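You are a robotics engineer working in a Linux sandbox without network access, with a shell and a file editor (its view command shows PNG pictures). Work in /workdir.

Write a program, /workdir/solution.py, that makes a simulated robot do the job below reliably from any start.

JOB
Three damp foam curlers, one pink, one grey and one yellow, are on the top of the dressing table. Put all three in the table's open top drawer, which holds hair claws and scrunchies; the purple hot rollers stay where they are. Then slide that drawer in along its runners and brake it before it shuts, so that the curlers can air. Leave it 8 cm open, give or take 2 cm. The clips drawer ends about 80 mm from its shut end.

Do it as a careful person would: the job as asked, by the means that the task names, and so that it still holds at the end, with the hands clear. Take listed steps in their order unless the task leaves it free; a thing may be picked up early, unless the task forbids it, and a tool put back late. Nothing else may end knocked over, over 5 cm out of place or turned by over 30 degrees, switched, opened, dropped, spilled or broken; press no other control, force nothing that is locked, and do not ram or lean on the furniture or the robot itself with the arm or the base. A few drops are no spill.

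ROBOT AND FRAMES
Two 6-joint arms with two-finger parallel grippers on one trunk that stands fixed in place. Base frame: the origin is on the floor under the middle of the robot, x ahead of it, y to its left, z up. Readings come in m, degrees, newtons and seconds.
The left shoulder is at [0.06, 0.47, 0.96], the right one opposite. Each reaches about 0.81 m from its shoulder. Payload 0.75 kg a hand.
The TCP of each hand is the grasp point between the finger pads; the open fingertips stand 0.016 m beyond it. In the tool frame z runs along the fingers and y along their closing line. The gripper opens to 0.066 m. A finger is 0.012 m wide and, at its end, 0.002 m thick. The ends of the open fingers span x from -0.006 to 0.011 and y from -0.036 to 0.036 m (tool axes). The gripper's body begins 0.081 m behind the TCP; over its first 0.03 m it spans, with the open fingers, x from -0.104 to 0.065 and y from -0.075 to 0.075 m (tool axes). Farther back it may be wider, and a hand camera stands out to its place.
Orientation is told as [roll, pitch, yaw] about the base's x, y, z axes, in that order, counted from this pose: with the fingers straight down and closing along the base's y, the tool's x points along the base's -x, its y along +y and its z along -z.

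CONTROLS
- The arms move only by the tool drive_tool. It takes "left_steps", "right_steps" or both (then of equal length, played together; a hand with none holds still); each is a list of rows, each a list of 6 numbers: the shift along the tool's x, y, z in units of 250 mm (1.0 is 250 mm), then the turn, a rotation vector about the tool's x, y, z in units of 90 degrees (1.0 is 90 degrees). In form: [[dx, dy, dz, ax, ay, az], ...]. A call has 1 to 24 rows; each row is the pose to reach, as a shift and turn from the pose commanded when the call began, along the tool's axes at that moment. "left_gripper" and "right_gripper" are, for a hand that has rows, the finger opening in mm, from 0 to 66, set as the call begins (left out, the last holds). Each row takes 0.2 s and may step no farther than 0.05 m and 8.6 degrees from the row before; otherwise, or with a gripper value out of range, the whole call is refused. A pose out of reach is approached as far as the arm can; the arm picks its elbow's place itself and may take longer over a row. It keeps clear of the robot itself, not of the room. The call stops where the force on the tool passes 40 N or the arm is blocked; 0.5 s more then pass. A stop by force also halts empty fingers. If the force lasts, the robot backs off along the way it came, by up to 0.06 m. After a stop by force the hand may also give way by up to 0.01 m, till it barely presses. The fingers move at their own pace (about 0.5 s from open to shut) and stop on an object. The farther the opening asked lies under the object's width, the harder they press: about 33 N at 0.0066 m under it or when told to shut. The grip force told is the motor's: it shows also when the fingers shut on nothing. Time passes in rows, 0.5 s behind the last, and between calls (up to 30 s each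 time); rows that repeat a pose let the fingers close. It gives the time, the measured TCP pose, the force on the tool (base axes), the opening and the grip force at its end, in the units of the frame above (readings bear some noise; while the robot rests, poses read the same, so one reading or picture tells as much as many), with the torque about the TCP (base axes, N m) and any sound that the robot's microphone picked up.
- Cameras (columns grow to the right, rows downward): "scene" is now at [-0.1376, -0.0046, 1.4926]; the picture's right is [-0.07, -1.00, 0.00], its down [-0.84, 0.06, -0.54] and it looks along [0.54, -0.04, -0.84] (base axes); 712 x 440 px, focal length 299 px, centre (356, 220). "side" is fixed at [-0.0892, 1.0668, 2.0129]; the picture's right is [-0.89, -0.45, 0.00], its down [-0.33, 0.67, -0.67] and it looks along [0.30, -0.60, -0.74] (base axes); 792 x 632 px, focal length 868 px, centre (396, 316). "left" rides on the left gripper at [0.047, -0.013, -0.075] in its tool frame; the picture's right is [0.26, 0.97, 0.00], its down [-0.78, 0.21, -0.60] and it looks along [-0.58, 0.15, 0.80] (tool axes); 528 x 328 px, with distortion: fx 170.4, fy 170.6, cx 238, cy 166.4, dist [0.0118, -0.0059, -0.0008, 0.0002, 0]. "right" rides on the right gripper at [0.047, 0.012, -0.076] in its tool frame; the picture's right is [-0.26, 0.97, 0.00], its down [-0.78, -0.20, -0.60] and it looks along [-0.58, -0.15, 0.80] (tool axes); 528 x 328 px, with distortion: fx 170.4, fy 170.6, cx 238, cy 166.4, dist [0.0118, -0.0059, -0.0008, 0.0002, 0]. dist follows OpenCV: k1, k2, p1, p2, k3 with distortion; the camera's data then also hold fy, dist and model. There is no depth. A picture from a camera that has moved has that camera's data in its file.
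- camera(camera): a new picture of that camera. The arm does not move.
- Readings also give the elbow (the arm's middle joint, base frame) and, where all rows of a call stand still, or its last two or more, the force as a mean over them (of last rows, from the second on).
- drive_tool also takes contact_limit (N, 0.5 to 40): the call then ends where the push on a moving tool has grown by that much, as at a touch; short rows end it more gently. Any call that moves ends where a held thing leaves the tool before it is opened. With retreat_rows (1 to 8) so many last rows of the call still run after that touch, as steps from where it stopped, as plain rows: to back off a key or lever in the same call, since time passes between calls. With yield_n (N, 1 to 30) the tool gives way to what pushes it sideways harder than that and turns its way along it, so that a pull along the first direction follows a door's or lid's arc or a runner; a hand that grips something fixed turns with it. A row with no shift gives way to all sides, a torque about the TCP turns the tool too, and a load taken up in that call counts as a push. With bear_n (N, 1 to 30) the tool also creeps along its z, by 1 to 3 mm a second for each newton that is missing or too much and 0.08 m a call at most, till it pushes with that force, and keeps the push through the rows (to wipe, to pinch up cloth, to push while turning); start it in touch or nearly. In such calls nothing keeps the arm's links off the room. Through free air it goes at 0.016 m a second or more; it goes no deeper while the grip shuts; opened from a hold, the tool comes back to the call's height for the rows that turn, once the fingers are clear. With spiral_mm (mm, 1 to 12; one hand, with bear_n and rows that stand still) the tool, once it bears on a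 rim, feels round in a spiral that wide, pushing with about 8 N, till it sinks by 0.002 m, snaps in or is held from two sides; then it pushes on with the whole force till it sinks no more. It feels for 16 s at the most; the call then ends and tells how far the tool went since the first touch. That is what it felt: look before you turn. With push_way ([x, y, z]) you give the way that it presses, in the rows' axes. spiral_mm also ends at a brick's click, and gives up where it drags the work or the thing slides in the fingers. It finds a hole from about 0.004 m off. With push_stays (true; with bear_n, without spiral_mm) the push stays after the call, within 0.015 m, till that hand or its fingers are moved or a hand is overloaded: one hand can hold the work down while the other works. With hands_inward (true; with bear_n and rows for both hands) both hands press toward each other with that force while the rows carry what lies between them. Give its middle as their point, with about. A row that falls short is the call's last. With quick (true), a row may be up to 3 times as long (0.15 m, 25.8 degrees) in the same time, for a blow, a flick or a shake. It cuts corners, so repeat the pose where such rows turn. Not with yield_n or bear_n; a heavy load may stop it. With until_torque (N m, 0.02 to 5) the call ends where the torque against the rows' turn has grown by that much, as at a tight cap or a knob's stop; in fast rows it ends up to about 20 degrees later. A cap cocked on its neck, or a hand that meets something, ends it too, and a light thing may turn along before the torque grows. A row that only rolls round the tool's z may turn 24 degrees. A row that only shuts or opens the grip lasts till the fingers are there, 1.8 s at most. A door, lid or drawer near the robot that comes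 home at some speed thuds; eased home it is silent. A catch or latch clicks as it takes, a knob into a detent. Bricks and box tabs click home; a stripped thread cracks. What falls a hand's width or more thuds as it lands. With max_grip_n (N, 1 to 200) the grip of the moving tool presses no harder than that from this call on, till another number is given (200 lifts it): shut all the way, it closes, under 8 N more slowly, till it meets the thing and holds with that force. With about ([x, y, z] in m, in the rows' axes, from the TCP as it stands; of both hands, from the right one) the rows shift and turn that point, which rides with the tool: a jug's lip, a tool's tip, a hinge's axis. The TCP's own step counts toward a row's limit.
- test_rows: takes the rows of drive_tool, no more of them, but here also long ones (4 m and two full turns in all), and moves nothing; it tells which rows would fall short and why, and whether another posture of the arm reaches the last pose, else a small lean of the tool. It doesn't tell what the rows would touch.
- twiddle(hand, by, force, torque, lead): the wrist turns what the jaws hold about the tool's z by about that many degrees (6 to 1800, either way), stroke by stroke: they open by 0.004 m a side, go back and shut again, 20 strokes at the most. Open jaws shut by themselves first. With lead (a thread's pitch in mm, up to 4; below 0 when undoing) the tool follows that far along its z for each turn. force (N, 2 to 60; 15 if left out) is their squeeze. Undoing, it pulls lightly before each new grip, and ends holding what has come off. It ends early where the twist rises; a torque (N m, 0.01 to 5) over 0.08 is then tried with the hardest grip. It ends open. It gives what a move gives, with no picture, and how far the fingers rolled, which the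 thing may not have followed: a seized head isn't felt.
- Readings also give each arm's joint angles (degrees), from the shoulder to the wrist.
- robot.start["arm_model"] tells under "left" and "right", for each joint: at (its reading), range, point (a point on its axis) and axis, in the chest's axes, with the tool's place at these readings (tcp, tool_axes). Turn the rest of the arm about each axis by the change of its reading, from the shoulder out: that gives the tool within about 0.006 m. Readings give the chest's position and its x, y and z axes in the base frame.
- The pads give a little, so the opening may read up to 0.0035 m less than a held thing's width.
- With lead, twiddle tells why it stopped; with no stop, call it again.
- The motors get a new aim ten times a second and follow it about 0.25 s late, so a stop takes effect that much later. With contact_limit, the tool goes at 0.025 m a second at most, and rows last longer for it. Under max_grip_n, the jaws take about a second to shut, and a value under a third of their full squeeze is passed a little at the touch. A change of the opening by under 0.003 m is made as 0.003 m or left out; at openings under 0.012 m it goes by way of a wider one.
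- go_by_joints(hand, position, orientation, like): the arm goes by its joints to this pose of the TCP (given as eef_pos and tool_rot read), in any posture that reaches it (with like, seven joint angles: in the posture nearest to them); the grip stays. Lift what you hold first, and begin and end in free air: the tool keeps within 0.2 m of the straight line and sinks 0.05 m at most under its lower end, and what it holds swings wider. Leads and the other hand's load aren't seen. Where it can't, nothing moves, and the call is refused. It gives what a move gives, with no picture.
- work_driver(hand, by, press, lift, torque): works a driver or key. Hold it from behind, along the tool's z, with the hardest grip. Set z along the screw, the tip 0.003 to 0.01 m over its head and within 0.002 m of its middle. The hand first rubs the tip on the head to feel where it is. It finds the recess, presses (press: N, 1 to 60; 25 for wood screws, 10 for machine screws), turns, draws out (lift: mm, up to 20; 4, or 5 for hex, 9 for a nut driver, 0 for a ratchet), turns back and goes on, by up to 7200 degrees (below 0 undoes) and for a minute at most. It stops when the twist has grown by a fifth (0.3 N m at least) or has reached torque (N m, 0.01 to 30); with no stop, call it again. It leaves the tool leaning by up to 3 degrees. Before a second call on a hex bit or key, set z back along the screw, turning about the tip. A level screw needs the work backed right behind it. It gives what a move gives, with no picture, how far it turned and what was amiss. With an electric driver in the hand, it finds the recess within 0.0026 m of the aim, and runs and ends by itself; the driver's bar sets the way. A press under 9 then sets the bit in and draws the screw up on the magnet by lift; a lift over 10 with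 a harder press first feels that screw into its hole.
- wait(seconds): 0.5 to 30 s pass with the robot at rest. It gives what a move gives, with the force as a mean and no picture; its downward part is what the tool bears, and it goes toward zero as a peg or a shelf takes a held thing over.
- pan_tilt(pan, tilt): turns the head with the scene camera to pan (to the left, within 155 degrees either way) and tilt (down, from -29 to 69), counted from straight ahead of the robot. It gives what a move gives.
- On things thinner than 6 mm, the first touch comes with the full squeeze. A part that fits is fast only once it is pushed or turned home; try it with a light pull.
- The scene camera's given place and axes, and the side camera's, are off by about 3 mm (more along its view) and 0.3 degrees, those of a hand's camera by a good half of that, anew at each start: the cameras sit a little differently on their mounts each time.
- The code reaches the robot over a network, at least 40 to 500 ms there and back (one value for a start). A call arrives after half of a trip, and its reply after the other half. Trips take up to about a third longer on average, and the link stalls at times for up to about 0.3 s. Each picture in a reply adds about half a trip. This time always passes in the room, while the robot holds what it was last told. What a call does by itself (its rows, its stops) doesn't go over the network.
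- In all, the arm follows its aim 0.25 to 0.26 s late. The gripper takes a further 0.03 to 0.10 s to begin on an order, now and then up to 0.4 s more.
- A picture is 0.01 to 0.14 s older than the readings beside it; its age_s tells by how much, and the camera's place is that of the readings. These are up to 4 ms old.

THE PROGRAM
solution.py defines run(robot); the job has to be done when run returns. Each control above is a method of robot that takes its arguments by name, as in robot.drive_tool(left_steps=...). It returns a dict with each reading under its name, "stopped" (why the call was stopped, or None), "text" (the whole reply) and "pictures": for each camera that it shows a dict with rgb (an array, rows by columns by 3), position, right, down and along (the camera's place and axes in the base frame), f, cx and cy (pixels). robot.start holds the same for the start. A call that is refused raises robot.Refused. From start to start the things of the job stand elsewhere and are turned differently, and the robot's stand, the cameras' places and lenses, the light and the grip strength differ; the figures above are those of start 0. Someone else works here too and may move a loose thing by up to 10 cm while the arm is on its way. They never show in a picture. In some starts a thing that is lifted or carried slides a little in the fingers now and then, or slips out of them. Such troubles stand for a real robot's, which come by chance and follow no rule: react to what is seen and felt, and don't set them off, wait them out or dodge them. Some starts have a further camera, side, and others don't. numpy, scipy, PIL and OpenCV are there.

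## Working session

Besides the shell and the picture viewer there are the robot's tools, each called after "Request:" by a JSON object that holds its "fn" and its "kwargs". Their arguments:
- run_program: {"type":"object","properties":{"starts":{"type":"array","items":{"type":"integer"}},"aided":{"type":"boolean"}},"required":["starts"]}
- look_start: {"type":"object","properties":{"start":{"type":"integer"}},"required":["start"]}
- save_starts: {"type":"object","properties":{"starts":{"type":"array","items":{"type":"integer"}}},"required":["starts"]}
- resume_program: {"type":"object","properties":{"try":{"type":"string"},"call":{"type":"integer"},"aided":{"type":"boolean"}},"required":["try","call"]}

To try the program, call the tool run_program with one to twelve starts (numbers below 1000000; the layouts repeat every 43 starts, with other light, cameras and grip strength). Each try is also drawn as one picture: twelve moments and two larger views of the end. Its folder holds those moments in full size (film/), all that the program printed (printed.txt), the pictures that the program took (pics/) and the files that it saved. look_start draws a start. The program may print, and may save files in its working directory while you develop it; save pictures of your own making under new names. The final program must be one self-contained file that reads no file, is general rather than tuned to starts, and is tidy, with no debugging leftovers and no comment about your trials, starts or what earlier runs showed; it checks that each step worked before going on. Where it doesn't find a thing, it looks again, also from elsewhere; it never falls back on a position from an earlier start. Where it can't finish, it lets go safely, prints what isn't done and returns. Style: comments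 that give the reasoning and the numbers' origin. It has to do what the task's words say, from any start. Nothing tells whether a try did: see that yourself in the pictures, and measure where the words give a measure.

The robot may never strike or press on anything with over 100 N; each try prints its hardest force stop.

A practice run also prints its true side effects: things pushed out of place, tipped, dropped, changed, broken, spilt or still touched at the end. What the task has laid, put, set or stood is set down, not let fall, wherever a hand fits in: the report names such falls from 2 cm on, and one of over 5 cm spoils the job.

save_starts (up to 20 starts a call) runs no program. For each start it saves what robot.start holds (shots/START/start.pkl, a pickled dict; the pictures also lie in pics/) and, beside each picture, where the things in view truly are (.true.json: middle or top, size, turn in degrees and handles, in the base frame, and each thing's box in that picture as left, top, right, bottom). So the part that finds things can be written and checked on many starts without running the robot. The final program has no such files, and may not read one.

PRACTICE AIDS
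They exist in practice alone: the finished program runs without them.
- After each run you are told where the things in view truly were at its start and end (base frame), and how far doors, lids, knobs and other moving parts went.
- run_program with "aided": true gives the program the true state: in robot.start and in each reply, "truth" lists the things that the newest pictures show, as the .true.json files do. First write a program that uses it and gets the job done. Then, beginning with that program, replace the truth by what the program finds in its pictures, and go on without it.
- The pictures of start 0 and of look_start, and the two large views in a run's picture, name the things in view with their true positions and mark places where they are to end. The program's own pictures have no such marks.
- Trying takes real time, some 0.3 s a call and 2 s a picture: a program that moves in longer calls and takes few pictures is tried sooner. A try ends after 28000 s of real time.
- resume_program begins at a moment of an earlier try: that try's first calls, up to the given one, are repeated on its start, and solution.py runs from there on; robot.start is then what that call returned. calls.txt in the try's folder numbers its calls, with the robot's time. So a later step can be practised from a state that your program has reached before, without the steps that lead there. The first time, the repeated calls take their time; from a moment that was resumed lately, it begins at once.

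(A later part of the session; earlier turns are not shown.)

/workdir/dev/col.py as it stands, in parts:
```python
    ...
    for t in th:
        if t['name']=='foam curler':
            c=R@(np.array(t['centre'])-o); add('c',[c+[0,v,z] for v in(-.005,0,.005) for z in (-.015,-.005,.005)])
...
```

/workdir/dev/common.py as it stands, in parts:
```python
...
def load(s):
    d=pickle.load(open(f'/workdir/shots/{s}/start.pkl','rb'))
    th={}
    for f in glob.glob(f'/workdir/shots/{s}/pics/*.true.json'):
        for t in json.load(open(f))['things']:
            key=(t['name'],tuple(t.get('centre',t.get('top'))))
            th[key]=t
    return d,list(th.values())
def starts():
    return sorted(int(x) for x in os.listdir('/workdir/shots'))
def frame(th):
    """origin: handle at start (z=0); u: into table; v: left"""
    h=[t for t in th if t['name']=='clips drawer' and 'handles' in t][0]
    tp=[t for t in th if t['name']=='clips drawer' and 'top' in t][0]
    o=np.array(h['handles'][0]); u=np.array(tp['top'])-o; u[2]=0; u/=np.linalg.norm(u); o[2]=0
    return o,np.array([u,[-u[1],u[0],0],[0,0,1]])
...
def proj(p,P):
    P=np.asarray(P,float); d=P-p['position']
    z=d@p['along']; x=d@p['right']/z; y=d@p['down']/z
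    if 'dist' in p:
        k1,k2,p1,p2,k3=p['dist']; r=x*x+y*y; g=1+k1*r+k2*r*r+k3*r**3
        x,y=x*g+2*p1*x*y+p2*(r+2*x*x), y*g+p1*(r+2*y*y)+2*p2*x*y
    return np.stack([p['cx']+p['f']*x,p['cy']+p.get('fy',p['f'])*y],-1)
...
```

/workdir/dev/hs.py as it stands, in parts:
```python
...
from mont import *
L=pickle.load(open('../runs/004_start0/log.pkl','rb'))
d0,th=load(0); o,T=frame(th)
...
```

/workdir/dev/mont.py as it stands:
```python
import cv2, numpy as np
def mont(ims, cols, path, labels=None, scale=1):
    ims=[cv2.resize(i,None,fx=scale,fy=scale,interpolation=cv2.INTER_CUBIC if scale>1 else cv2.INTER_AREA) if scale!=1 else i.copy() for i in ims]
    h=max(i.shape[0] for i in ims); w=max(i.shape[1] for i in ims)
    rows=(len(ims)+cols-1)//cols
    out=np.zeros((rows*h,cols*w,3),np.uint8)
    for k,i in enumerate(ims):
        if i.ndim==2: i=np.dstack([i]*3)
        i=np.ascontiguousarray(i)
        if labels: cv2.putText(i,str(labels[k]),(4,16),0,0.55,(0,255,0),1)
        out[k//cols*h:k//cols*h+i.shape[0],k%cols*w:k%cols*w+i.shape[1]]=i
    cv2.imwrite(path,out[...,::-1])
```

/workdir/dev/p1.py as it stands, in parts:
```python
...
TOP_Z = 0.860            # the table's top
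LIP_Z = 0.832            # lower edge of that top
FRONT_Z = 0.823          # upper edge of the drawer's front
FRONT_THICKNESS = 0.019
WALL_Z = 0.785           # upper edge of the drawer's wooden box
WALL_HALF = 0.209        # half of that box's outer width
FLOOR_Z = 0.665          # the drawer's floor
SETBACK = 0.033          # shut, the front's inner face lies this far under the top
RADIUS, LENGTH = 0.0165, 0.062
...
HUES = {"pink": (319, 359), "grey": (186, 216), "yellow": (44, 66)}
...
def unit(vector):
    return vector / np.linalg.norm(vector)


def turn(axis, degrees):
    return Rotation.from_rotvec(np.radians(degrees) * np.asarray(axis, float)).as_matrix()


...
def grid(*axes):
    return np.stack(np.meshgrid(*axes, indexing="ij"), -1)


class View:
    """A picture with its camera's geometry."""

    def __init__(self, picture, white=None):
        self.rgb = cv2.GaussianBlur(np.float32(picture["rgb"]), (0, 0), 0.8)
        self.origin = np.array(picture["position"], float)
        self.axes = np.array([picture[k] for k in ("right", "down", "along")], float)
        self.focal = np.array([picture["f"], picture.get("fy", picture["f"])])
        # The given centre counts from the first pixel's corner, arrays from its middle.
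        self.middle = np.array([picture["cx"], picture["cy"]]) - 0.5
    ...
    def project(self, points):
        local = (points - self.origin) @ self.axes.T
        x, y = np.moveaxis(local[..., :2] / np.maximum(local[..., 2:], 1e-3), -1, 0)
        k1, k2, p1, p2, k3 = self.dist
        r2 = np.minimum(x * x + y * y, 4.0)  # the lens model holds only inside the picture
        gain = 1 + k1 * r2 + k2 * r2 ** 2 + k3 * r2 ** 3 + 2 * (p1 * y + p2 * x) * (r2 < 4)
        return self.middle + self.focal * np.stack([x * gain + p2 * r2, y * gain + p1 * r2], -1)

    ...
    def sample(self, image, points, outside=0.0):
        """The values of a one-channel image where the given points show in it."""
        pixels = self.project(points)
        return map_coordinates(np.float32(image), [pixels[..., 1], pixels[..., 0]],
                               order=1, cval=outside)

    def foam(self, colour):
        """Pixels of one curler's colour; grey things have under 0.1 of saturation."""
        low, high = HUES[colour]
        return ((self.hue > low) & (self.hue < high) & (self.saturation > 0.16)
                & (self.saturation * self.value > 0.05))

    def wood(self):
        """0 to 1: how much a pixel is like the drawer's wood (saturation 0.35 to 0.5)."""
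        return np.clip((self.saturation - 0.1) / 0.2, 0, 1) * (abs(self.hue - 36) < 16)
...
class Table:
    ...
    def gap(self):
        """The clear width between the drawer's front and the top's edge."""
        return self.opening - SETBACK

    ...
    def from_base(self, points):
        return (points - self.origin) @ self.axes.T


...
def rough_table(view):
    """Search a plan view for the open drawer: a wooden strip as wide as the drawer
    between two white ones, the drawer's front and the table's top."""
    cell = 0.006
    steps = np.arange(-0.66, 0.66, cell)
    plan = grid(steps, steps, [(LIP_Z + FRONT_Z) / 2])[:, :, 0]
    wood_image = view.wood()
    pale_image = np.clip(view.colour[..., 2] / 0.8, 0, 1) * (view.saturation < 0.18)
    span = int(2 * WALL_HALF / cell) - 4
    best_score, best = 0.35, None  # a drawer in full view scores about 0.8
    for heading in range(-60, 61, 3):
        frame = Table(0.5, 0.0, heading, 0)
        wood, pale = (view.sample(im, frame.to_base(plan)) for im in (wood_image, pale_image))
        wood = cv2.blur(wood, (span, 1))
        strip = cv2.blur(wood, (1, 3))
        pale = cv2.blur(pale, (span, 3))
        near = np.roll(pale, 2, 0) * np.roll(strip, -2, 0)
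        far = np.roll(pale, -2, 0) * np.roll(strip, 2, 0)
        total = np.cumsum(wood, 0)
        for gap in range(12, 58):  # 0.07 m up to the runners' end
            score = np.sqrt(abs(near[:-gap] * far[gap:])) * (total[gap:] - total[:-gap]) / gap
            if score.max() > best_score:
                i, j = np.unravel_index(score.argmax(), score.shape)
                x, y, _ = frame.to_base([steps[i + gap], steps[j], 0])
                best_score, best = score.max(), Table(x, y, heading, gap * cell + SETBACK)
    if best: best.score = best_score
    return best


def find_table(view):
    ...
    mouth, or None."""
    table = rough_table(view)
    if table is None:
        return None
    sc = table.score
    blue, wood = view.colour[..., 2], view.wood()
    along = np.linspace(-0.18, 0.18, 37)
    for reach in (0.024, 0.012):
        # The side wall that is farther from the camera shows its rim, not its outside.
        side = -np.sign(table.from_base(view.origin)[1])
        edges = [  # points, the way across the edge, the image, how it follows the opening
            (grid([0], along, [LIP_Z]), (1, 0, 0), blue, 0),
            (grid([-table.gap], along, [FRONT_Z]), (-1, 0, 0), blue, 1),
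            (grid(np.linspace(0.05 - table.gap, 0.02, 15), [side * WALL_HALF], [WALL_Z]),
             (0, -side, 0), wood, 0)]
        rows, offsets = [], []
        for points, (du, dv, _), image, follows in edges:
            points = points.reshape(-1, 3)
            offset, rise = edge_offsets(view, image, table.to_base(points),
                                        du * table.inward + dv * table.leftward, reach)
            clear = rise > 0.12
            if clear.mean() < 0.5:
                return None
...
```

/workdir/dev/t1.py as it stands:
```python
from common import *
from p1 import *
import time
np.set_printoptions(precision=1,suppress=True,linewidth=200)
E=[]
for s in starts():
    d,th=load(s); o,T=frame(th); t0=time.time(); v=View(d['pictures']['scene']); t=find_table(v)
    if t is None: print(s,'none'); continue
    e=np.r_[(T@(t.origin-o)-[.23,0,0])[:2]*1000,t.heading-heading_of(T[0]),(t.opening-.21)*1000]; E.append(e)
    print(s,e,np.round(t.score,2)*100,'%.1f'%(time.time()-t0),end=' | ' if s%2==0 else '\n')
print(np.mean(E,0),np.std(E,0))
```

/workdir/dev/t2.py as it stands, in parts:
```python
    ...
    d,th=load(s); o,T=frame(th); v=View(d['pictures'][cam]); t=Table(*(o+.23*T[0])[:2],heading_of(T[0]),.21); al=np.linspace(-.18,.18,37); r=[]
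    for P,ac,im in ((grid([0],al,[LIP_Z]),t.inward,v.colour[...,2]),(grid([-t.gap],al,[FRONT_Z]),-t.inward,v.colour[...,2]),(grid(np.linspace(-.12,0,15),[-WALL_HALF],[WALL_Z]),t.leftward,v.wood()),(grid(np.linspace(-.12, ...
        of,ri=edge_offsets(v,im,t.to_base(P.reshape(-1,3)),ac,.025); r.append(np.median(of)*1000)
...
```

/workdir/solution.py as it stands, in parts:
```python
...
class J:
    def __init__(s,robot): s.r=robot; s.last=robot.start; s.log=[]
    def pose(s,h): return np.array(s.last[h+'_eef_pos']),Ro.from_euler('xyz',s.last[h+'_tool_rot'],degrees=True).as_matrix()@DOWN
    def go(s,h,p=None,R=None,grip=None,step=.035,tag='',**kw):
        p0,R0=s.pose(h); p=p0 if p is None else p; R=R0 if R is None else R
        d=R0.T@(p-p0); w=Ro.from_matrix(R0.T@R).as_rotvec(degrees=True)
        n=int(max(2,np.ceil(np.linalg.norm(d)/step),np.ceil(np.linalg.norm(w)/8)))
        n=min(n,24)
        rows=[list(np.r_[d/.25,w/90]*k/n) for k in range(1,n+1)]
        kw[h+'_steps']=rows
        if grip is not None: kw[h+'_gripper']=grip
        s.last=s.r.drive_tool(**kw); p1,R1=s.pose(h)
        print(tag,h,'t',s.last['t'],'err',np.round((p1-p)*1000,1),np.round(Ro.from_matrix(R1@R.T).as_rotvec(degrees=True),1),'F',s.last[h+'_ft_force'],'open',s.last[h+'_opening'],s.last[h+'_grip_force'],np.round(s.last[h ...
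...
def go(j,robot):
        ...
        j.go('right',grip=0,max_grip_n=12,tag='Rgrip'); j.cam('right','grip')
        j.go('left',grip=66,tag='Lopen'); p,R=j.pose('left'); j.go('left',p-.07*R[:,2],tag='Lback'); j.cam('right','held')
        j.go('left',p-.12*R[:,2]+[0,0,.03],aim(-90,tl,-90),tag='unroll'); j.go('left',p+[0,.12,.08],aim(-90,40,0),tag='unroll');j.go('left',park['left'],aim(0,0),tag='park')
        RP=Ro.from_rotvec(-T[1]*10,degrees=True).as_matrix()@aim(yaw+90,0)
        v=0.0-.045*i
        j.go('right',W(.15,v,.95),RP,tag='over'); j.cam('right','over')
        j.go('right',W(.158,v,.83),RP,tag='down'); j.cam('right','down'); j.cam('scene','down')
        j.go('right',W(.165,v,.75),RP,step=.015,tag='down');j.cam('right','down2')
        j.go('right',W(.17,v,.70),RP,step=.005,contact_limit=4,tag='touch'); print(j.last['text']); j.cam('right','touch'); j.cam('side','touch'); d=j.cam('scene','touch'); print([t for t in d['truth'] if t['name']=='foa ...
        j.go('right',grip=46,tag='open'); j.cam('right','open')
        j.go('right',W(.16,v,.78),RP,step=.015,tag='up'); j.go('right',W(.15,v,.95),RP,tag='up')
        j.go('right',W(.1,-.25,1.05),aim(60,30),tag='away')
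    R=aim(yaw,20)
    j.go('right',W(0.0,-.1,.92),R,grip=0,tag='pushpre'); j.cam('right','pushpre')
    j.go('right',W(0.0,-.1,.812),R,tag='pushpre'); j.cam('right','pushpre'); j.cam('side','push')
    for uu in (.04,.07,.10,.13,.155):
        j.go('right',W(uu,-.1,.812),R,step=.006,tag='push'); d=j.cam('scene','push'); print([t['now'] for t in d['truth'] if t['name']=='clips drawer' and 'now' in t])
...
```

View /workdir/dev/v/a.png

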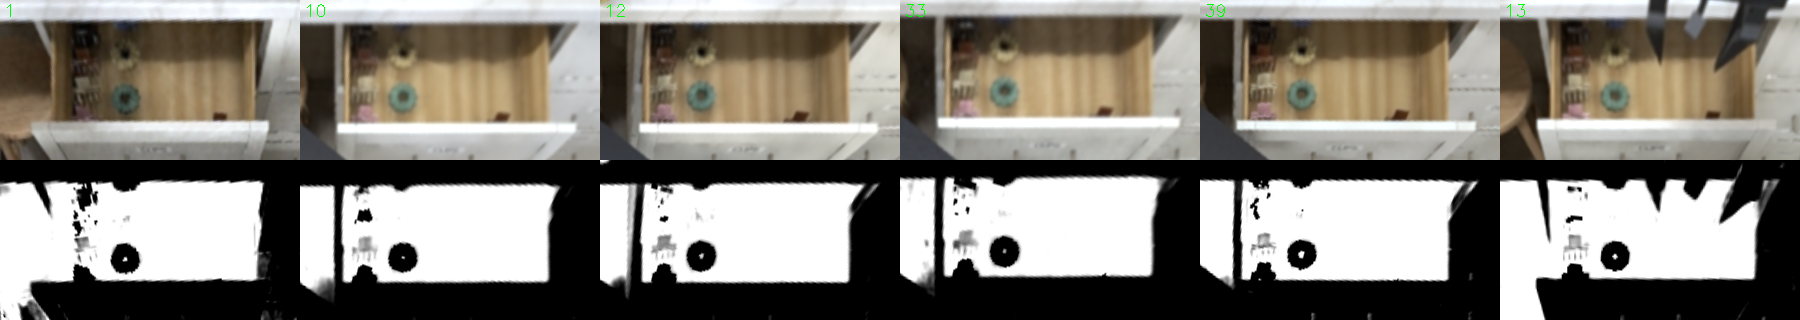

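```bash
cd /workdir/dev; python3 - <<'E'
s=open('p1.py').read()
s=s.replace("LIP_Z = 0.832 ","LIP_Z = 0.835 ").replace("WALL_Z = 0.785 ","WALL_Z = 0.775 ").replace("WALL_HALF = 0.209","WALL_HALF = 0.207").replace("SETBACK = 0.033","SETBACK = 0.031")
s=s.replace("""        wood = cv2.blur(wood, (span, 1))
""","""        # The strip's right end, where the wood gives way to the white cabinet.
        end = np.roll(wood, half - 2, 1) * np.roll(1 - wood, half + 3, 1)
        wood = cv2.blur(wood, (span, 1))
""").replace("""    span = int(2 * WALL_HALF / cell) - 4
""","""    half = int(0.18 / cell)  # of the strip's width as it shows at the level of its rim
    span = 2 * half + 1
""").replace("""        total = np.cumsum(wood, 0)
""","""        total = np.cumsum(wood * end, 0)
""")
s=s.replace("""        # The side wall that is farther from the camera shows its rim, not its outside.
        side = -np.sign(table.from_base(view.origin)[1])
""","").replace("[side * WALL_HALF]","[-WALL_HALF]").replace("(0, -side, 0)","(0, 1, 0)").replace("np.linspace(0.05 - table.gap, 0.02, 15)","np.linspace(0.055 - table.gap, 0.01, 15)")
s=s.replace("best_score, best = 0.35","best_score, best = 0.3")
s+='''

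def frame_about(axis, side):
    """Columns: a frame whose z is the axis and whose y lies nearest to `side`."""
    z = unit(axis)
    x = unit(np.cross(side, z))
    return np.column_stack([x, np.cross(z, x), z])


class Curler:
    """A cylinder along its frame's z. A grip squashes it to `width` along the y."""

    ANGLES = np.linspace(0, 2 * np.pi, 32, endpoint=False)

    def __init__(self, colour, centre, frame, width=2 * RADIUS):
        self.colour, self.centre, self.frame, self.width = colour, centre, frame, width
        self.match = 0.0  # overlap (0 to 1) with the patch that it was fitted to

    @property
    def axis(self):
        return self.frame[:, 2]

    @property
    def upright(self):
        return abs(self.axis[2]) > 0.7

    def rims(self):
        ring = (np.outer(np.cos(self.ANGLES), self.frame[:, 0] * RADIUS)
                + np.outer(np.sin(self.ANGLES), self.frame[:, 1] * self.width / 2))
        return self.centre + np.vstack([ring + self.axis * LENGTH / 2,
                                        ring - self.axis * LENGTH / 2])

    def outline(self, view):
        points = view.project(self.rims())
        return points[cv2.convexHull(np.float32(points), returnPoints=False)[:, 0]]

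    def silhouette(self, view):
        mask = np.zeros(view.hue.shape, np.uint8)
        corners = np.clip(self.outline(view), -2000, 2000)
        return cv2.fillConvexPoly(mask, np.int32(corners * 16), 1, shift=4) > 0


def outside_by(outline, points):
    """Signed distance (pixels) of points from a convex outline."""
    sides = np.roll(outline, -1, 0) - outline
    normals = sides[:, ::-1] * [1, -1] / (np.linalg.norm(sides, axis=1, keepdims=True) + 1e-9)
    return (points @ normals.T - (outline * normals).sum(1)).max(1)


def patches(view, colour, least):
    """The connected patches of a curler's colour that have at least so many pixels."""
    mask = cv2.morphologyEx(np.uint8(view.foam(colour)), cv2.MORPH_CLOSE, np.ones((3, 3)))
    mask = cv2.morphologyEx(np.uint8(binary_fill_holes(mask)), cv2.MORPH_OPEN, np.ones((3, 3)))
    count, labels, stats, _ = cv2.connectedComponentsWithStats(mask)
    return [labels == k for k in range(1, count) if stats[k, cv2.CC_STAT_AREA] >= least]
from scipy.ndimage import binary_fill_holes, binary_dilation


def fit_curler(view, patch, guess, doubt):
    """Move the guess till its outline lies on the patch's border. `doubt` is how far
    the guess may be off: along its x, y and z (m) and about its x and y (degrees)."""
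    # Black fingers and the other curlers may hide a part: a border against them
    # says only that the curler reaches at least that far.
    cover = (view.value < 0.33) & (view.saturation * view.value < 0.05)
    for colour in HUES.keys() - {guess.colour}:
        cover |= view.foam(colour)
    cover &= ~patch
    cover[[0, -1]] = cover[:, [0, -1]] = True
    border = np.vstack([np.argwhere(patch[1:] != patch[:-1]) + [0.5, 0],
                        np.argwhere(patch[:, 1:] != patch[:, :-1]) + [0, 0.5]])
    hidden = binary_dilation(cover, iterations=3)[tuple(np.int32(border).T)]
    # Neighbouring border pixels err together: count them as 40 independent ones.
    weight = np.sqrt(40 / len(border))

    def moved(x):
        x = x * doubt
        tilt = Rotation.from_rotvec([*x[3:], 0], degrees=True).as_matrix()
        return Curler(guess.colour, guess.centre + guess.frame @ x[:3],
                      guess.frame @ tilt, guess.width)

    def misfit(x, scale):
        miss = outside_by(moved(x).outline(view), border[:, ::-1]) - BLEED
        miss = np.where(hidden & (miss < 0), 0.3 * miss, miss)
        return np.append(weight * miss / (1 + (miss / scale) ** 2) ** 0.35, x)

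    x = np.zeros(5)
    for scale in (10.0, 1.0):  # pixels beyond which a border point counts as stray
        x = least_squares(misfit, x, args=(scale,), max_nfev=25).x
    curler = moved(x)
    shape = curler.silhouette(view) & ~cover
    curler.match = (shape & patch).sum() / (shape | patch).sum()
    return curler
BLEED = 0.0
'''
open('p1.py','w').write(s)
E
python3 t1.py; cat > t3.py <<'E'
from common import *
import p1
from p1 import *
from mont import *
np.set_printoptions(precision=1,suppress=True,linewidth=200)
L=pickle.load(open('../runs/004_start0/log.pkl','rb'))
WH={'left':np.array([203,179,164.]),'right':np.array([215,198,182.])}
def pose(d,h): return np.array(d[h+'_eef_pos']),Rotation.from_euler('xyz',d[h+'_tool_rot'],degrees=True).as_matrix()@np.diag([-1.,1,-1])
ims=[]
for k,col in enumerate(('pink','yellow','grey')):
  for i in (1,2,3,4,5,7,8,9,13,14):
    d=L[i+21*k]; h,p=list(d['pictures'].items())[0]; v=View(p,WH[h]); P,R=pose(d,h)
    if k==0 and i>9: continue
    t=min([t for t in d['truth'] if t['name']=='foam curler'],key=lambda t:np.linalg.norm(t['centre']-P)); c=np.array(t['centre'])
    PL,RL=pose(d,'left')
    if i<4: g=Curler(col,c,np.eye(3)); db=[.03,.03,.008,4,4]
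    elif i<6: g=Curler(col,P+R@[.008,0,.014],R@turn([0,1,0],30),d['left_opening']+.0035); db=[.012,.001,.012,2,20]
    elif i<10: g=Curler(col,c,RL@turn([0,1,0],30),d['left_opening']+.0035); db=[.015,.015,.015,6,6]
    else: g=Curler(col,P+R@[0,0,.02],R,d['right_opening']+.0035); db=[.012,.001,.012,2,20]
    ps=patches(v,col,100); sil=g.silhouette(v); pa=max(ps,key=lambda m:(m&sil).sum())
    f=fit_curler(v,pa,g,np.array(db))
    print(col,i,d['tag'],h,'tool',(f.centre-P)@R*1000,'ax',np.degrees(np.arctan2((f.axis@R)[:2],f.axis@R[:,2])),'vs truth',(f.centre-c)*1000,'tilt %.0f'%np.degrees(np.arccos(abs(f.axis[2]))),t['tilt'],'%.2f'%f.match)
    im=cv2.resize(p['rgb'],None,fx=2,fy=2); cv2.polylines(im,[np.int32((f.outline(v)*2+.5)*16)],True,(0,255,0),1,cv2.LINE_AA,4); ims.append(im[70:420,370:560])
mont(ims,10,'v/a.png')
E
python3 t3.py
```

```text
0 [ 7.3  4.6 -0.   0.6] [63. 92.] 0.4 | 1 [  0.7 -11.9   0.2   0.2] [68. 93.] 0.4
2 [ 2.4 -0.2  0.2 -0.5] [55. 91.] 0.4 | 3 [-4.4  5.1 -0.2 -2.2] [79. 98.] 0.4
4 [ 6.8 -1.4 -0.2  2.1] [77. 97.] 0.4 | 5 [ 6.1 -2.2  0.4 -0.1] [52. 90.] 0.4
6 [ 0.9 -5.7 -0.6  0.5] [51. 93.] 0.4 | 7 [-3.4  1.8 -0.1 -0.8] [43. 91.] 0.4
8 [ 4.  -0.3 -0.1  1.3] [55. 92.] 0.4 | 9 [-2.5 -1.6  0.1 -1.3] [63. 98.] 0.4
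10 [-1.9  4.6  0.2 -0.6] [78. 96.] 0.4 | 11 [4.9 3.6 0.1 1.4] [46. 92.] 0.4
12 [-0.4  2.4  0.   0.2] [76. 97.] 0.4 | 13 [ 4.9 -7.9  0.1  0.7] [43. 92.] 0.4
14 [ 6.1 -2.6 -0.   0.3] [49. 91.] 0.4 | 15 [-4.3 -0.3  0.1 -1.5] [57. 93.] 0.4
16 [ 5.   2.3 -0.   0.7] [55. 89.] 0.4 | 17 [ 0.9  0.3  0.2 -0.1] [60. 96.] 0.3
18 [-1.6  0.6 -0.2 -0.1] [52. 89.] 0.4 | 19 [17.2 -5.6  0.3  3. ] [66. 94.] 0.4
20 [ 3.6 -0.2 -0.4 -1.3] [65. 94.] 0.4 | 21 [-4.1  8.8  0.2 -1.8] [73. 96.] 0.4
22 [ 7.3 -0.7 -0.4  0.8] [66. 97.] 0.4 | 23 [ 9.3 -3.5  0.2 -0.1] [66. 94.] 0.4
24 [ 0.9 -8.  -0.1  0.5] [40. 93.] 0.4 | 25 [6.8 0.4 0.1 2.2] [65. 94.] 0.4
26 [-3.8  0.2 -0.  -0.1] [66. 96.] 0.4 | 27 [ 2.7 -0.2  0.2 -0.9] [57. 95.] 0.4
28 [-2.3 11.7  0.3  1.1] [56. 92.] 0.4 | 29 [-2.6  2.5 -0.1 -0.6] [64. 93.] 0.4
30 [ 0.5 -6.3 -0.2  0.5] [71. 99.] 0.4 | 31 [-1.7 -1.8 -0.2  0.5] [72. 95.] 0.4
32 [-0.9 -3.7  0.2 -0. ] [66. 96.] 0.3 | 33 [12.2 -3.   0.2  2.7] [73. 96.] 0.3
34 [-2.  -5.7 -0.1 -1.6] [49. 90.] 0.4 | 35 [-0.2 -1.3 -0.1 -0.1] [67. 97.] 0.4
36 [ 4.3  1.2 -0.3  2. ] [68. 94.] 0.4 | 37 [4.6 4.4 0.2 0.9] [75. 96.] 0.4
38 [ 4.2 -4.6 -0.3  0.5] [73. 98.] 0.4 | 39 [ 4.4  3.9 -0.2  1. ] [72. 96.] 0.4
[ 2.3 -0.5 -0.   0.2] [4.8 4.5 0.2 1.2]
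pink 1 pre100 left tool [  9.9  -5.8 146.2] ax [-149.5  177.5] vs truth [ 6.7 -6.1 -5.1] tilt 1 0 0.95
pink 2 pre50 left tool [ 6.  -2.  68.1] ax [-149.3  178.8] vs truth [ 3.  -4.9 -1.6] tilt 1 0 0.96
pink 3 in left tool [ 6.6 -1.8 15.8] ax [-148.4  179.6] vs truth [ 1.1 -4.2 -0.5] tilt 2 0 0.97
pink 4 grip left tool [ 5.4  0.7 17.9] ax [35.4  1.7] vs truth [ 3.2 -5.4 -0.8] tilt 5 0 0.88
pink 5 offer left tool [15.6  1.  27.2] ax [30.5 -1.3] vs truth [-3.1 -9.1 -6.2] tilt 72 105 0.92
pink 7 pre100 right tool [  5.4 -10.3 122.7] ax [ 177.2 -176.9] vs truth [-5.5 -2.3 -8.9] tilt 75 105 0.91
pink 8 pre45 right tool [ 1.6 -8.  81.7] ax [ 179.7 -176. ] vs truth [ -2.3  10.6 -12.7] tilt 76 105 0.92
pink 9 in right tool [ 4.1 -7.7 28.6] ax [ 179.7 -176.1] vs truth [ -2.1   7.3 -10.3] tilt 76 105 0.95
yellow 1 pre100 left tool [ 14.6  -3.7 135.6] ax [-152.2  179.1] vs truth [ 2.7 -1.9  1.1] tilt 2 0 0.96
yellow 2 pre50 left tool [14.  -3.  71.6] ax [-148.6  179.9] vs truth [ 2.7 -3.  -0.5] tilt 0 0 0.95
yellow 3 in left tool [ 2.8 -2.9 11.6] ax [-149.2  179.1] vs truth [ 1.9 -2.9 -0.4] tilt 1 0 0.96
yellow 4 grip left tool [ 3.9 -0.1 12.1] ax [30.3  1.8] vs truth [ 1.2 -2.9 -1. ] tilt 2 0 0.87
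yellow 5 offer left tool [12.7  1.5  5.6] ax [12.1 -2. ] vs truth [-4.3  0.7  5.1] tilt 89 107 0.75
yellow 7 pre100 right tool [  6.1 -11.7 121.6] ax [ 177.9 -179. ] vs truth [-5.5 -0.2 -9.4] tilt 73 107 0.91
yellow 8 pre45 right tool [ 4.9 -4.9 73.1] ax [ 176.6 -178. ] vs truth [-4.7  3.1 -8.3] tilt 74 107 0.94
yellow 9 in right tool [ 3.7 -4.6 27.6] ax [ 176.3 -178.3] vs truth [-3.5  5.5 -8.1] tilt 74 107 0.95
yellow 13 held right tool [ 4.8 -0.5 29. ] ax [-0.3 -0.4] vs truth [ -4.4   6.8 -10.8] tilt 72 106 0.94
yellow 14 over right tool [ 5.4 -0.7 27. ] ax [-0.9 -0.7] vs truth [ 1.5  8.1 -0.8] tilt 9 172 0.93
grey 1 pre100 left tool [  6.3  -1.8 137.2] ax [-150.3  179.2] vs truth [ 6.4 -3.3 -3.7] tilt 1 0 0.95
grey 2 pre50 left tool [ 6.8 -1.3 66.5] ax [-149.2  179.9] vs truth [ 3.2 -2.7 -0.9] tilt 1 0 0.97
grey 3 in left tool [ 8.  -0.4 15.1] ax [-149.5 -179.9] vs truth [ 1.6 -2.5 -0.8] tilt 0 0 0.98
grey 4 grip left tool [ 7.2  1.3 17.3] ax [36.5  1.9] vs truth [ 3.5 -3.1 -2.1] tilt 6 0 0.94
grey 5 offer left tool [ 7.1  1.6 22. ] ax [26.9 -1.3] vs truth [-3.9 -6.8 -5.8] tilt 76 101 0.91
grey 7 pre100 right tool [  4.2 -10.6 125.8] ax [ 178.8 -174.2] vs truth [ -4.7   3.  -10.1] tilt 78 101 0.94
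grey 8 pre45 right tool [ 1.3 -7.7 82.4] ax [-179. -171.] vs truth [ -1.7  12.8 -12.8] tilt 81 101 0.94
grey 9 in right tool [ 2.6 -7.4 32.6] ax [-179.6 -171.6] vs truth [ -1.5   9.9 -10.2] tilt 81 101 0.95
grey 13 held right tool [11.   1.4 28.9] ax [-4.   0.6] vs truth [-6.5  3.5 -9.6] tilt 73 105 0.96
grey 14 over right tool [11.5 -0.1 27.7] ax [-4.7 -0.7] vs truth [1.8 5.8 2.9] tilt 11 172 0.95
```

View /workdir/dev/v/a.png

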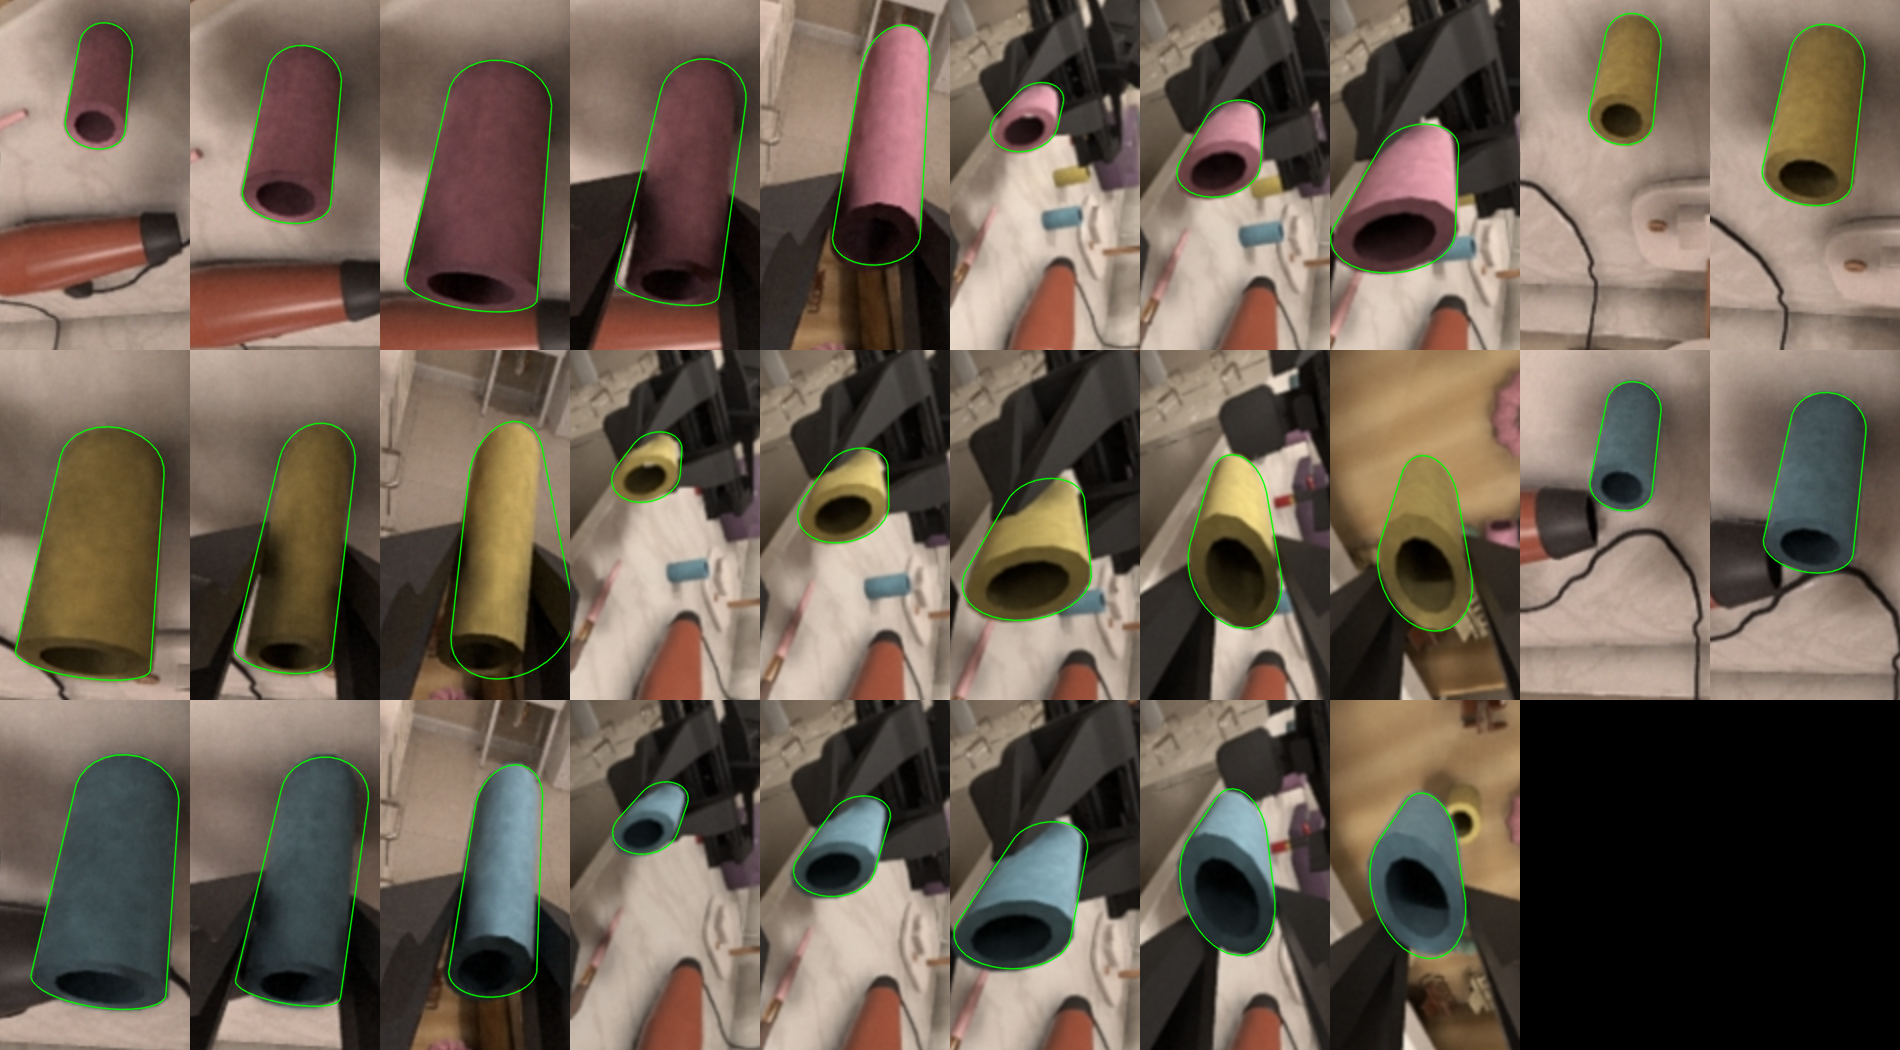

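```bash
cd /workdir/dev; cat > t4.py <<'E'
from common import *
from p1 import *
from mont import *
L=pickle.load(open('../runs/004_start0/log.pkl','rb'))
def pose(d,h): return np.array(d[h+'_eef_pos']),Rotation.from_euler('xyz',d[h+'_tool_rot'],degrees=True).as_matrix()@np.diag([-1.,1,-1])
ims=[]
def ticks(im,xs,zs,sc,st):
    for k in range(0,len(xs),int(st*sc)): cv2.line(im,(k,0),(k,im.shape[0]),(90,40,40)); cv2.putText(im,'%d'%round(xs[k]*1000),(k+1,10),0,.33,(255,255,0))
    for k in range(0,len(zs),int(st*sc)): cv2.line(im,(0,k),(im.shape[1],k),(90,40,40)); cv2.putText(im,'%d'%round(zs[k]*1000),(1,k+10),0,.33,(0,255,255))
    return im
for i,y in ((8,.033),(8,-.033)):
    d=L[i]; h,p=list(d['pictures'].items())[0]; v=View(p,np.array([200.]*3)); P,R=pose(d,h)
    xs=np.arange(-.05,.04,.00025); zs=np.arange(-.1,.03,.00025)
    G=grid(zs,xs,[y])[:,:,0][...,[1,2,0]]
    a=v.sample(v.value,G@R.T+P); ims.append(ticks(np.dstack([np.clip(a**.5*280,0,255).astype('u1')]*3).copy(),xs,zs,4,10))
# carve the open hand from dark pixels in scene and side views
xs=np.arange(-.14,.1,.002); ys=np.arange(-.1,.1,.002); zs=np.arange(-.22,.04,.002); G=grid(xs,ys,zs); acc=0;n=0
def add(p,P,R):
    global acc,n
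    v=View(p); uv=v.project(np.array([P,P-.2*R[:,2]])); H,W=v.hue.shape
    if (uv<30).any() or (uv[:,0]>W-30).any() or (uv[:,1]>H-30).any(): return
    acc=acc+v.sample((v.value<.42)&(v.saturation*v.value<.06),G@R.T+P,1); n+=1
for s in starts():
    d,_=load(s)
    for h in('left','right'):
        add(d['pictures']['side'],*pose(d,h))
        if s%3==0: add(d['pictures']['scene'],*pose(d,h))
acc/=n; print(n)
for ax,a in ((1,xs),(0,ys)):
    m=cv2.resize(acc.max(ax).T,None,fx=4,fy=4); im=cv2.applyColorMap(np.clip((m-.5)*510,0,255).astype('u1'),cv2.COLORMAP_VIRIDIS)[...,::-1].copy()
    ims.append(ticks(im,a[0]+np.arange(im.shape[1])*.0005,zs[0]+np.arange(im.shape[0])*.0005,2,20))
mont(ims,4,'v/a.png')
E
python3 t4.py
```

```text
61
```

View /workdir/dev/v/a.png

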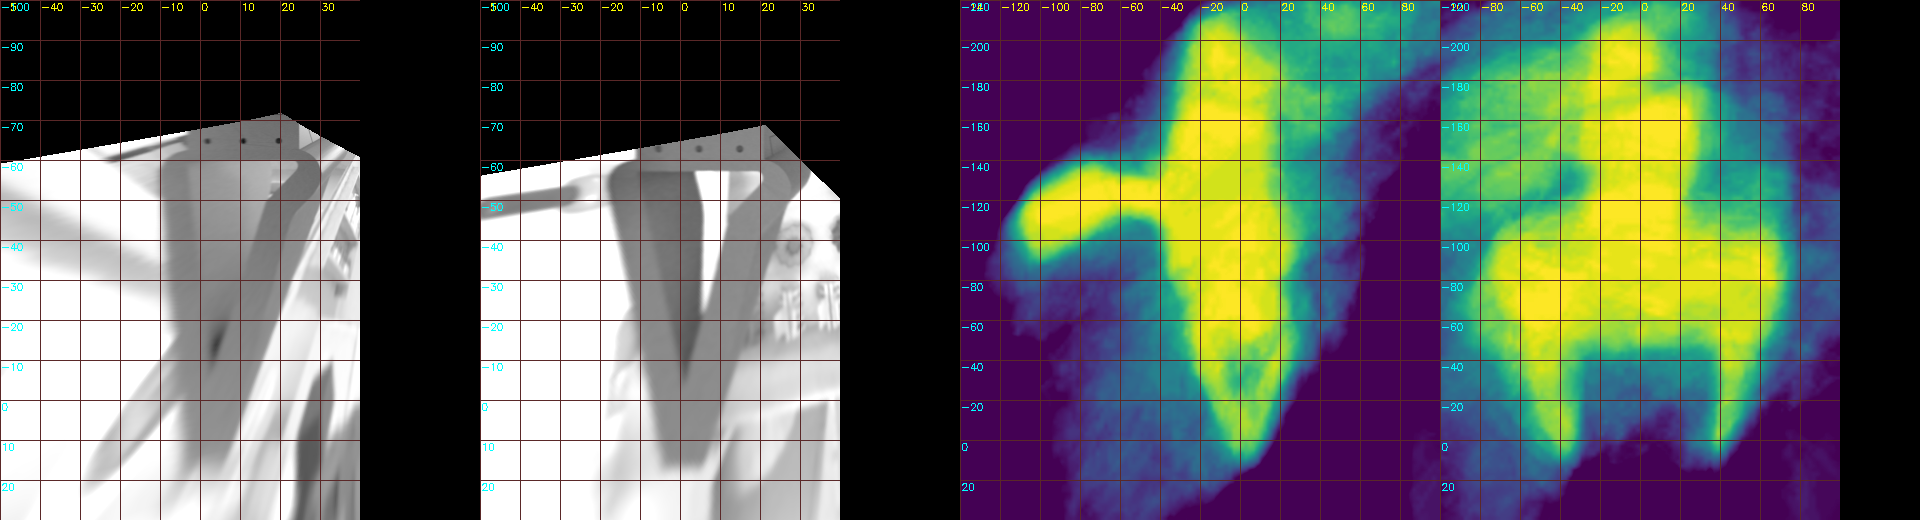

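```bash
cd /workdir/dev; cat > core.py <<'E'
"""Put three foam curlers into the dressing table's open drawer, then slide the
drawer in until it stands 8 cm open.

The head camera finds the drawer, the curlers and the free room round them. The
arms are soft and read a few degrees wrong, so each grip is aimed with that
hand's own camera. Where the arm that reaches a curler cannot reach the drawer's
free floor, it passes the curler to the other hand above the drawer.
"""
from collections import namedtuple
from itertools import product

import cv2
import numpy as np
from scipy.ndimage import binary_dilation, binary_fill_holes, gaussian_filter1d, map_coordinates
from scipy.optimize import least_squares
from scipy.spatial.transform import Rotation

# Sizes of the furniture and the curlers (m), measured in calibrated pictures.
TOP_Z = 0.860       # the table's top
LIP_Z = 0.835       # the lower edge of that top
FRONT_Z = 0.823     # the upper edge of the drawer's front
FRONT_THICKNESS = 0.019
SETBACK = 0.031     # shut, the front's inner face lies this far in under the top
WALL_Z = 0.775      # the upper edge of the drawer's wooden box
WALL_HALF = 0.207   # half of that box's outer width
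FLOOR_Z = 0.665     # the drawer's floor
RADIUS, LENGTH = 0.0165, 0.062

WANTED_OPENING, OPENING_TOLERANCE = 0.08, 0.02  # the task's figures

# Hues (degrees) once the marble is balanced to white. The ranges end short of
# the hot rollers (302), the hair dryer (10) and the drawer's wood (36). Beside
# the warm marble the grey curler looks bluish.
HUES = {"pink": (319, 359), "grey": (186, 216), "yellow": (44, 66)}

# The arms, from the robot's description and its arm model (m).
SHOULDER = {"left": np.array([0.06, 0.47, 0.96]), "right": np.array([0.06, -0.47, 0.96])}
UPPER_ARM, FOREARM, HAND = 0.306, 0.300, 0.200
WIDE = 0.066        # the gripper's full opening
PAD = np.array([0.002, 0.0, 0.0])  # the middle of the pads' width, from the TCP

# The hand as spheres (x, y, z, radius) in the tool frame, after its stated spans
# and its outline. A finger's y counts from its pad.
FINGER = np.array([[0.002, 0.001, 0.011, 0.006], [0.002, 0.003, 0.000, 0.009],
                   [0.002, 0.007, -0.018, 0.013], [0.002, 0.012, -0.040, 0.020],
                   [0.002, 0.020, -0.065, 0.025], [-0.005, 0.018, -0.090, 0.028]])
BODY = np.array([[-0.005, 0.02, -0.105, 0.033], [-0.005, -0.02, -0.105, 0.033],
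                 [-0.010, 0.00, -0.145, 0.040], [0.000, 0.00, -0.190, 0.040],
                 [0.049, 0.01, -0.078, 0.017], [0.049, -0.01, -0.078, 0.017],
                 [-0.060, 0.00, -0.125, 0.020], [-0.095, 0.00, -0.110, 0.028]])

GRIP_N = 10         # squashes the foam by a third: a firm hold on a few grams
GRIP_INSET = 0.015  # the TCP's way in from a curler's end: each hand gets one half
CARRY_Z = 1.02      # a carried curler then clears the things on the top (0.075 m tall)
# Leaning this far toward the robot, the gripper's body is in the middle of the
# drawer's mouth while the curler is over floor that the head camera can see. A
# curler rights itself from twice that: atan(2 RADIUS / LENGTH) is 28 degrees.
LEAN = 13

UP = np.array([0.0, 0.0, 1.0])
TOOL_Y = np.array([0.0, 1.0, 0.0])


class Mishap(Exception):
    """A step did not work out."""


# ------------------------------------------------------------------ geometry

def unit(vector):
    return vector / np.linalg.norm(vector)


def turn(axis, degrees):
    return Rotation.from_rotvec(np.radians(degrees) * axis).as_matrix()


def heading_of(vector):
    return np.degrees(np.arctan2(vector[1], vector[0]))


def aim(heading, pitch, roll=0):
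    """Tool axes (columns) for fingers raised by `pitch` from straight down toward
    `heading`. Unrolled, they close along a level line."""
    return Rotation.from_euler("ZYZ", [heading, 180 - pitch, roll], degrees=True).as_matrix()


def frame_about(axis, side):
    """Axes (columns) whose z is `axis` and whose y lies nearest to `side`."""
    z = unit(axis)
    x = unit(np.cross(side, z))
    return np.column_stack([x, np.cross(z, x), z])


def grid(*axes):
    return np.stack(np.meshgrid(*axes, indexing="ij"), -1)


class Table:
    """The table's frame: u runs from the top's front edge toward the wall, v from the
    drawer's middle to the left, and z is the base's."""

    def __init__(self, x, y, heading, opening):
        self.origin = np.array([x, y, 0.0])
        self.heading = heading
        self.axes = turn(UP, heading).T
        self.inward, self.leftward = self.axes[:2]
        self.opening = opening

    @property
    def gap(self):
        """The clear width between the drawer's front and the top's edge."""
        return self.opening - SETBACK

    def to_base(self, uvz):
        return np.asarray(uvz) @ self.axes + self.origin

    def from_base(self, points):
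        return (points - self.origin) @ self.axes.T


class Curler:
    """A tube along its frame's z. A grip squashes it to `width` along the frame's y."""

    CIRCLE = np.array([(np.cos(a), np.sin(a)) for a in np.radians(np.arange(0, 360, 12))])

    def __init__(self, colour, centre, frame, width=2 * RADIUS):
        self.colour, self.centre, self.frame, self.width = colour, centre, frame, width
        self.match = 0.0  # its overlap (0 to 1) with the patch that it was fitted to

    @property
    def axis(self):
        return self.frame[:, 2]

    @property
    def upright(self):
        return abs(self.axis[2]) > 0.7

    def into(self, position, axes):
        """The same curler in the frame of a tool with that pose."""
        return Curler(self.colour, (self.centre - position) @ axes, axes.T @ self.frame)

    def distance(self, points):
        local = (points - self.centre) @ self.frame
        beside = np.hypot(local[:, 0], local[:, 1]) - RADIUS
        beyond = abs(local[:, 2]) - LENGTH / 2
        return np.hypot(np.maximum(beside, 0), np.maximum(beyond, 0))

    def rims(self):
        ring = self.CIRCLE * [RADIUS, self.width / 2] @ self.frame[:, :2].T
        return self.centre + np.vstack([ring + self.axis * LENGTH / 2,
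                                        ring - self.axis * LENGTH / 2])

    def outline(self, view):
        points = view.project(self.rims())
        return points[cv2.convexHull(np.float32(points), returnPoints=False)[:, 0]]

    def silhouette(self, view):
        corners = np.int32(np.clip(self.outline(view), -2000, 2000) * 16)
        return cv2.fillConvexPoly(np.zeros(view.hue.shape, np.uint8), corners, 1, shift=4) > 0


# -------------------------------------------------------------------- seeing

class View:
    """A picture with its camera's geometry."""

    def __init__(self, picture, white=None):
        self.rgb = cv2.GaussianBlur(np.float32(picture["rgb"]), (0, 0), 0.8)
        self.origin = np.array(picture["position"], float)
        self.axes = np.array([picture[key] for key in ("right", "down", "along")], float)
        self.focal = np.array([picture["f"], picture.get("fy", picture["f"])])
        # The given centre counts from the first pixel's corner, arrays from its middle.
        self.middle = np.array([picture["cx"], picture["cy"]]) - 0.5
        self.dist = picture.get("dist", np.zeros(5))
        self.balance(self.guess_white() if white is None else white)

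    def guess_white(self):
        """The room is warm in colour, so the pixels with most blue are its white ones."""
        pixels = self.rgb[::3, ::3].reshape(-1, 3)
        return np.median(pixels[pixels[:, 2] >= np.percentile(pixels[:, 2], 88)], 0)

    def marble_white(self, table):
        """The colour of the lit half of the top, or None if little of it shows."""
        points = grid(np.arange(0.02, 0.35, 0.01), np.arange(-0.4, 0.6, 0.01), [TOP_Z])
        points = table.to_base(points.reshape(-1, 3))
        colours = np.column_stack([self.sample(self.rgb[..., k], points) for k in range(3)])
        colours = colours[colours[:, 2] > 60]  # the black arms and fingers are darker
        if len(colours) < 200:
            return None
        return np.median(colours[colours[:, 2] >= np.median(colours[:, 2])], 0)

    def balance(self, white):
        colour = np.float32(self.rgb / white)
        self.blue = colour[..., 2]  # the channel in which wood and white differ most
        self.hue, self.saturation, self.value = cv2.split(cv2.cvtColor(colour, cv2.COLOR_RGB2HSV))
        self.chroma = self.saturation * self.value

    def pixel_size(self, points):
        return np.maximum((points - self.origin) @ self.axes[2], 1e-3) / self.focal[0]

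    def project(self, points):
        local = (points - self.origin) @ self.axes.T
        x, y = np.moveaxis(local[..., :2] / np.maximum(local[..., 2:], 1e-3), -1, 0)
        k1, k2, p1, p2, k3 = self.dist
        r2 = np.minimum(x * x + y * y, 4.0)  # the lens model holds only inside the picture
        gain = 1 + k1 * r2 + k2 * r2 ** 2 + k3 * r2 ** 3 + 2 * (p1 * y + p2 * x) * (r2 < 4)
        return self.middle + self.focal * np.stack([x * gain + p2 * r2, y * gain + p1 * r2], -1)

    def on_level(self, pixels, z):
        """Where the pixels' rays meet a level, leaving out the lens's slight distortion."""
        rays = (pixels - self.middle) / self.focal @ self.axes[:2] + self.axes[2]
        return self.origin + rays * (z - self.origin[2]) / np.minimum(rays[..., 2:], -1e-3)

    def all_on_level(self, z):
        return self.on_level(np.moveaxis(np.indices(self.hue.shape)[::-1], 0, -1), z)

    def sample(self, image, points, outside=0.0):
        """The values of a one-channel image where the given points show in it."""
        pixels = self.project(points)
        return map_coordinates(np.float32(image), [pixels[..., 1], pixels[..., 0]],
                               order=1, cval=outside)

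    def foam(self, colour):
        """Pixels of a curler's colour. Its saturation is 0.25 or more, that of marble
        and paint under 0.1; the limit on chroma keeps the grain of black things out."""
        low, high = HUES[colour]
        return ((self.hue > low) & (self.hue < high) & (self.saturation > 0.16)
                & (self.chroma > 0.05))

    def wood(self):
        """0 to 1: how much a pixel is like the drawer's wood (saturation 0.35 to 0.5)."""
        return np.clip((self.saturation - 0.1) / 0.2, 0, 1) * (abs(self.hue - 36) < 16)


def edge_offsets(view, image, points, across, reach):
    """For each point, the offset along `across` at which the image rises most steeply,
    and that slope as a rise over 8 mm."""
    steps = np.arange(-reach, reach, 0.0005)
    profiles = view.sample(image, points[:, None] + steps[:, None] * across, np.nan)
    rise = 16 * np.nan_to_num(gaussian_filter1d(profiles, 4, axis=1, order=1))
    return steps[rise.argmax(1)], rise.max(1)


def rough_table(view):
    """Search plan views for the open drawer: a wooden strip of the drawer's width
    between two white ones, the drawer's front and the table's top."""
    cell = 0.006
    steps = np.arange(-0.66, 0.66, cell)  # round a point 0.5 m ahead: all that the arms reach
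    plan = grid(steps, steps, [(LIP_Z + FRONT_Z) / 2])[:, :, 0]
    images = view.wood(), np.clip(view.blue / 0.8, 0, 1) * (view.saturation < 0.18)
    half = int(0.18 / cell)  # the box lies lower than this level, so it shows narrower
    best_score, best = 0.3, None  # a drawer in full view scores about 0.75
    for heading in range(-60, 61, 3):
        frame = Table(0.5, 0.0, heading, 0.0)
        wood, pale = (view.sample(image, frame.to_base(plan)) for image in images)
        # At the strip's right end the wood gives way to the white cabinet.
        end = np.roll(wood, half - 2, 1) * np.roll(1 - wood, half + 3, 1)
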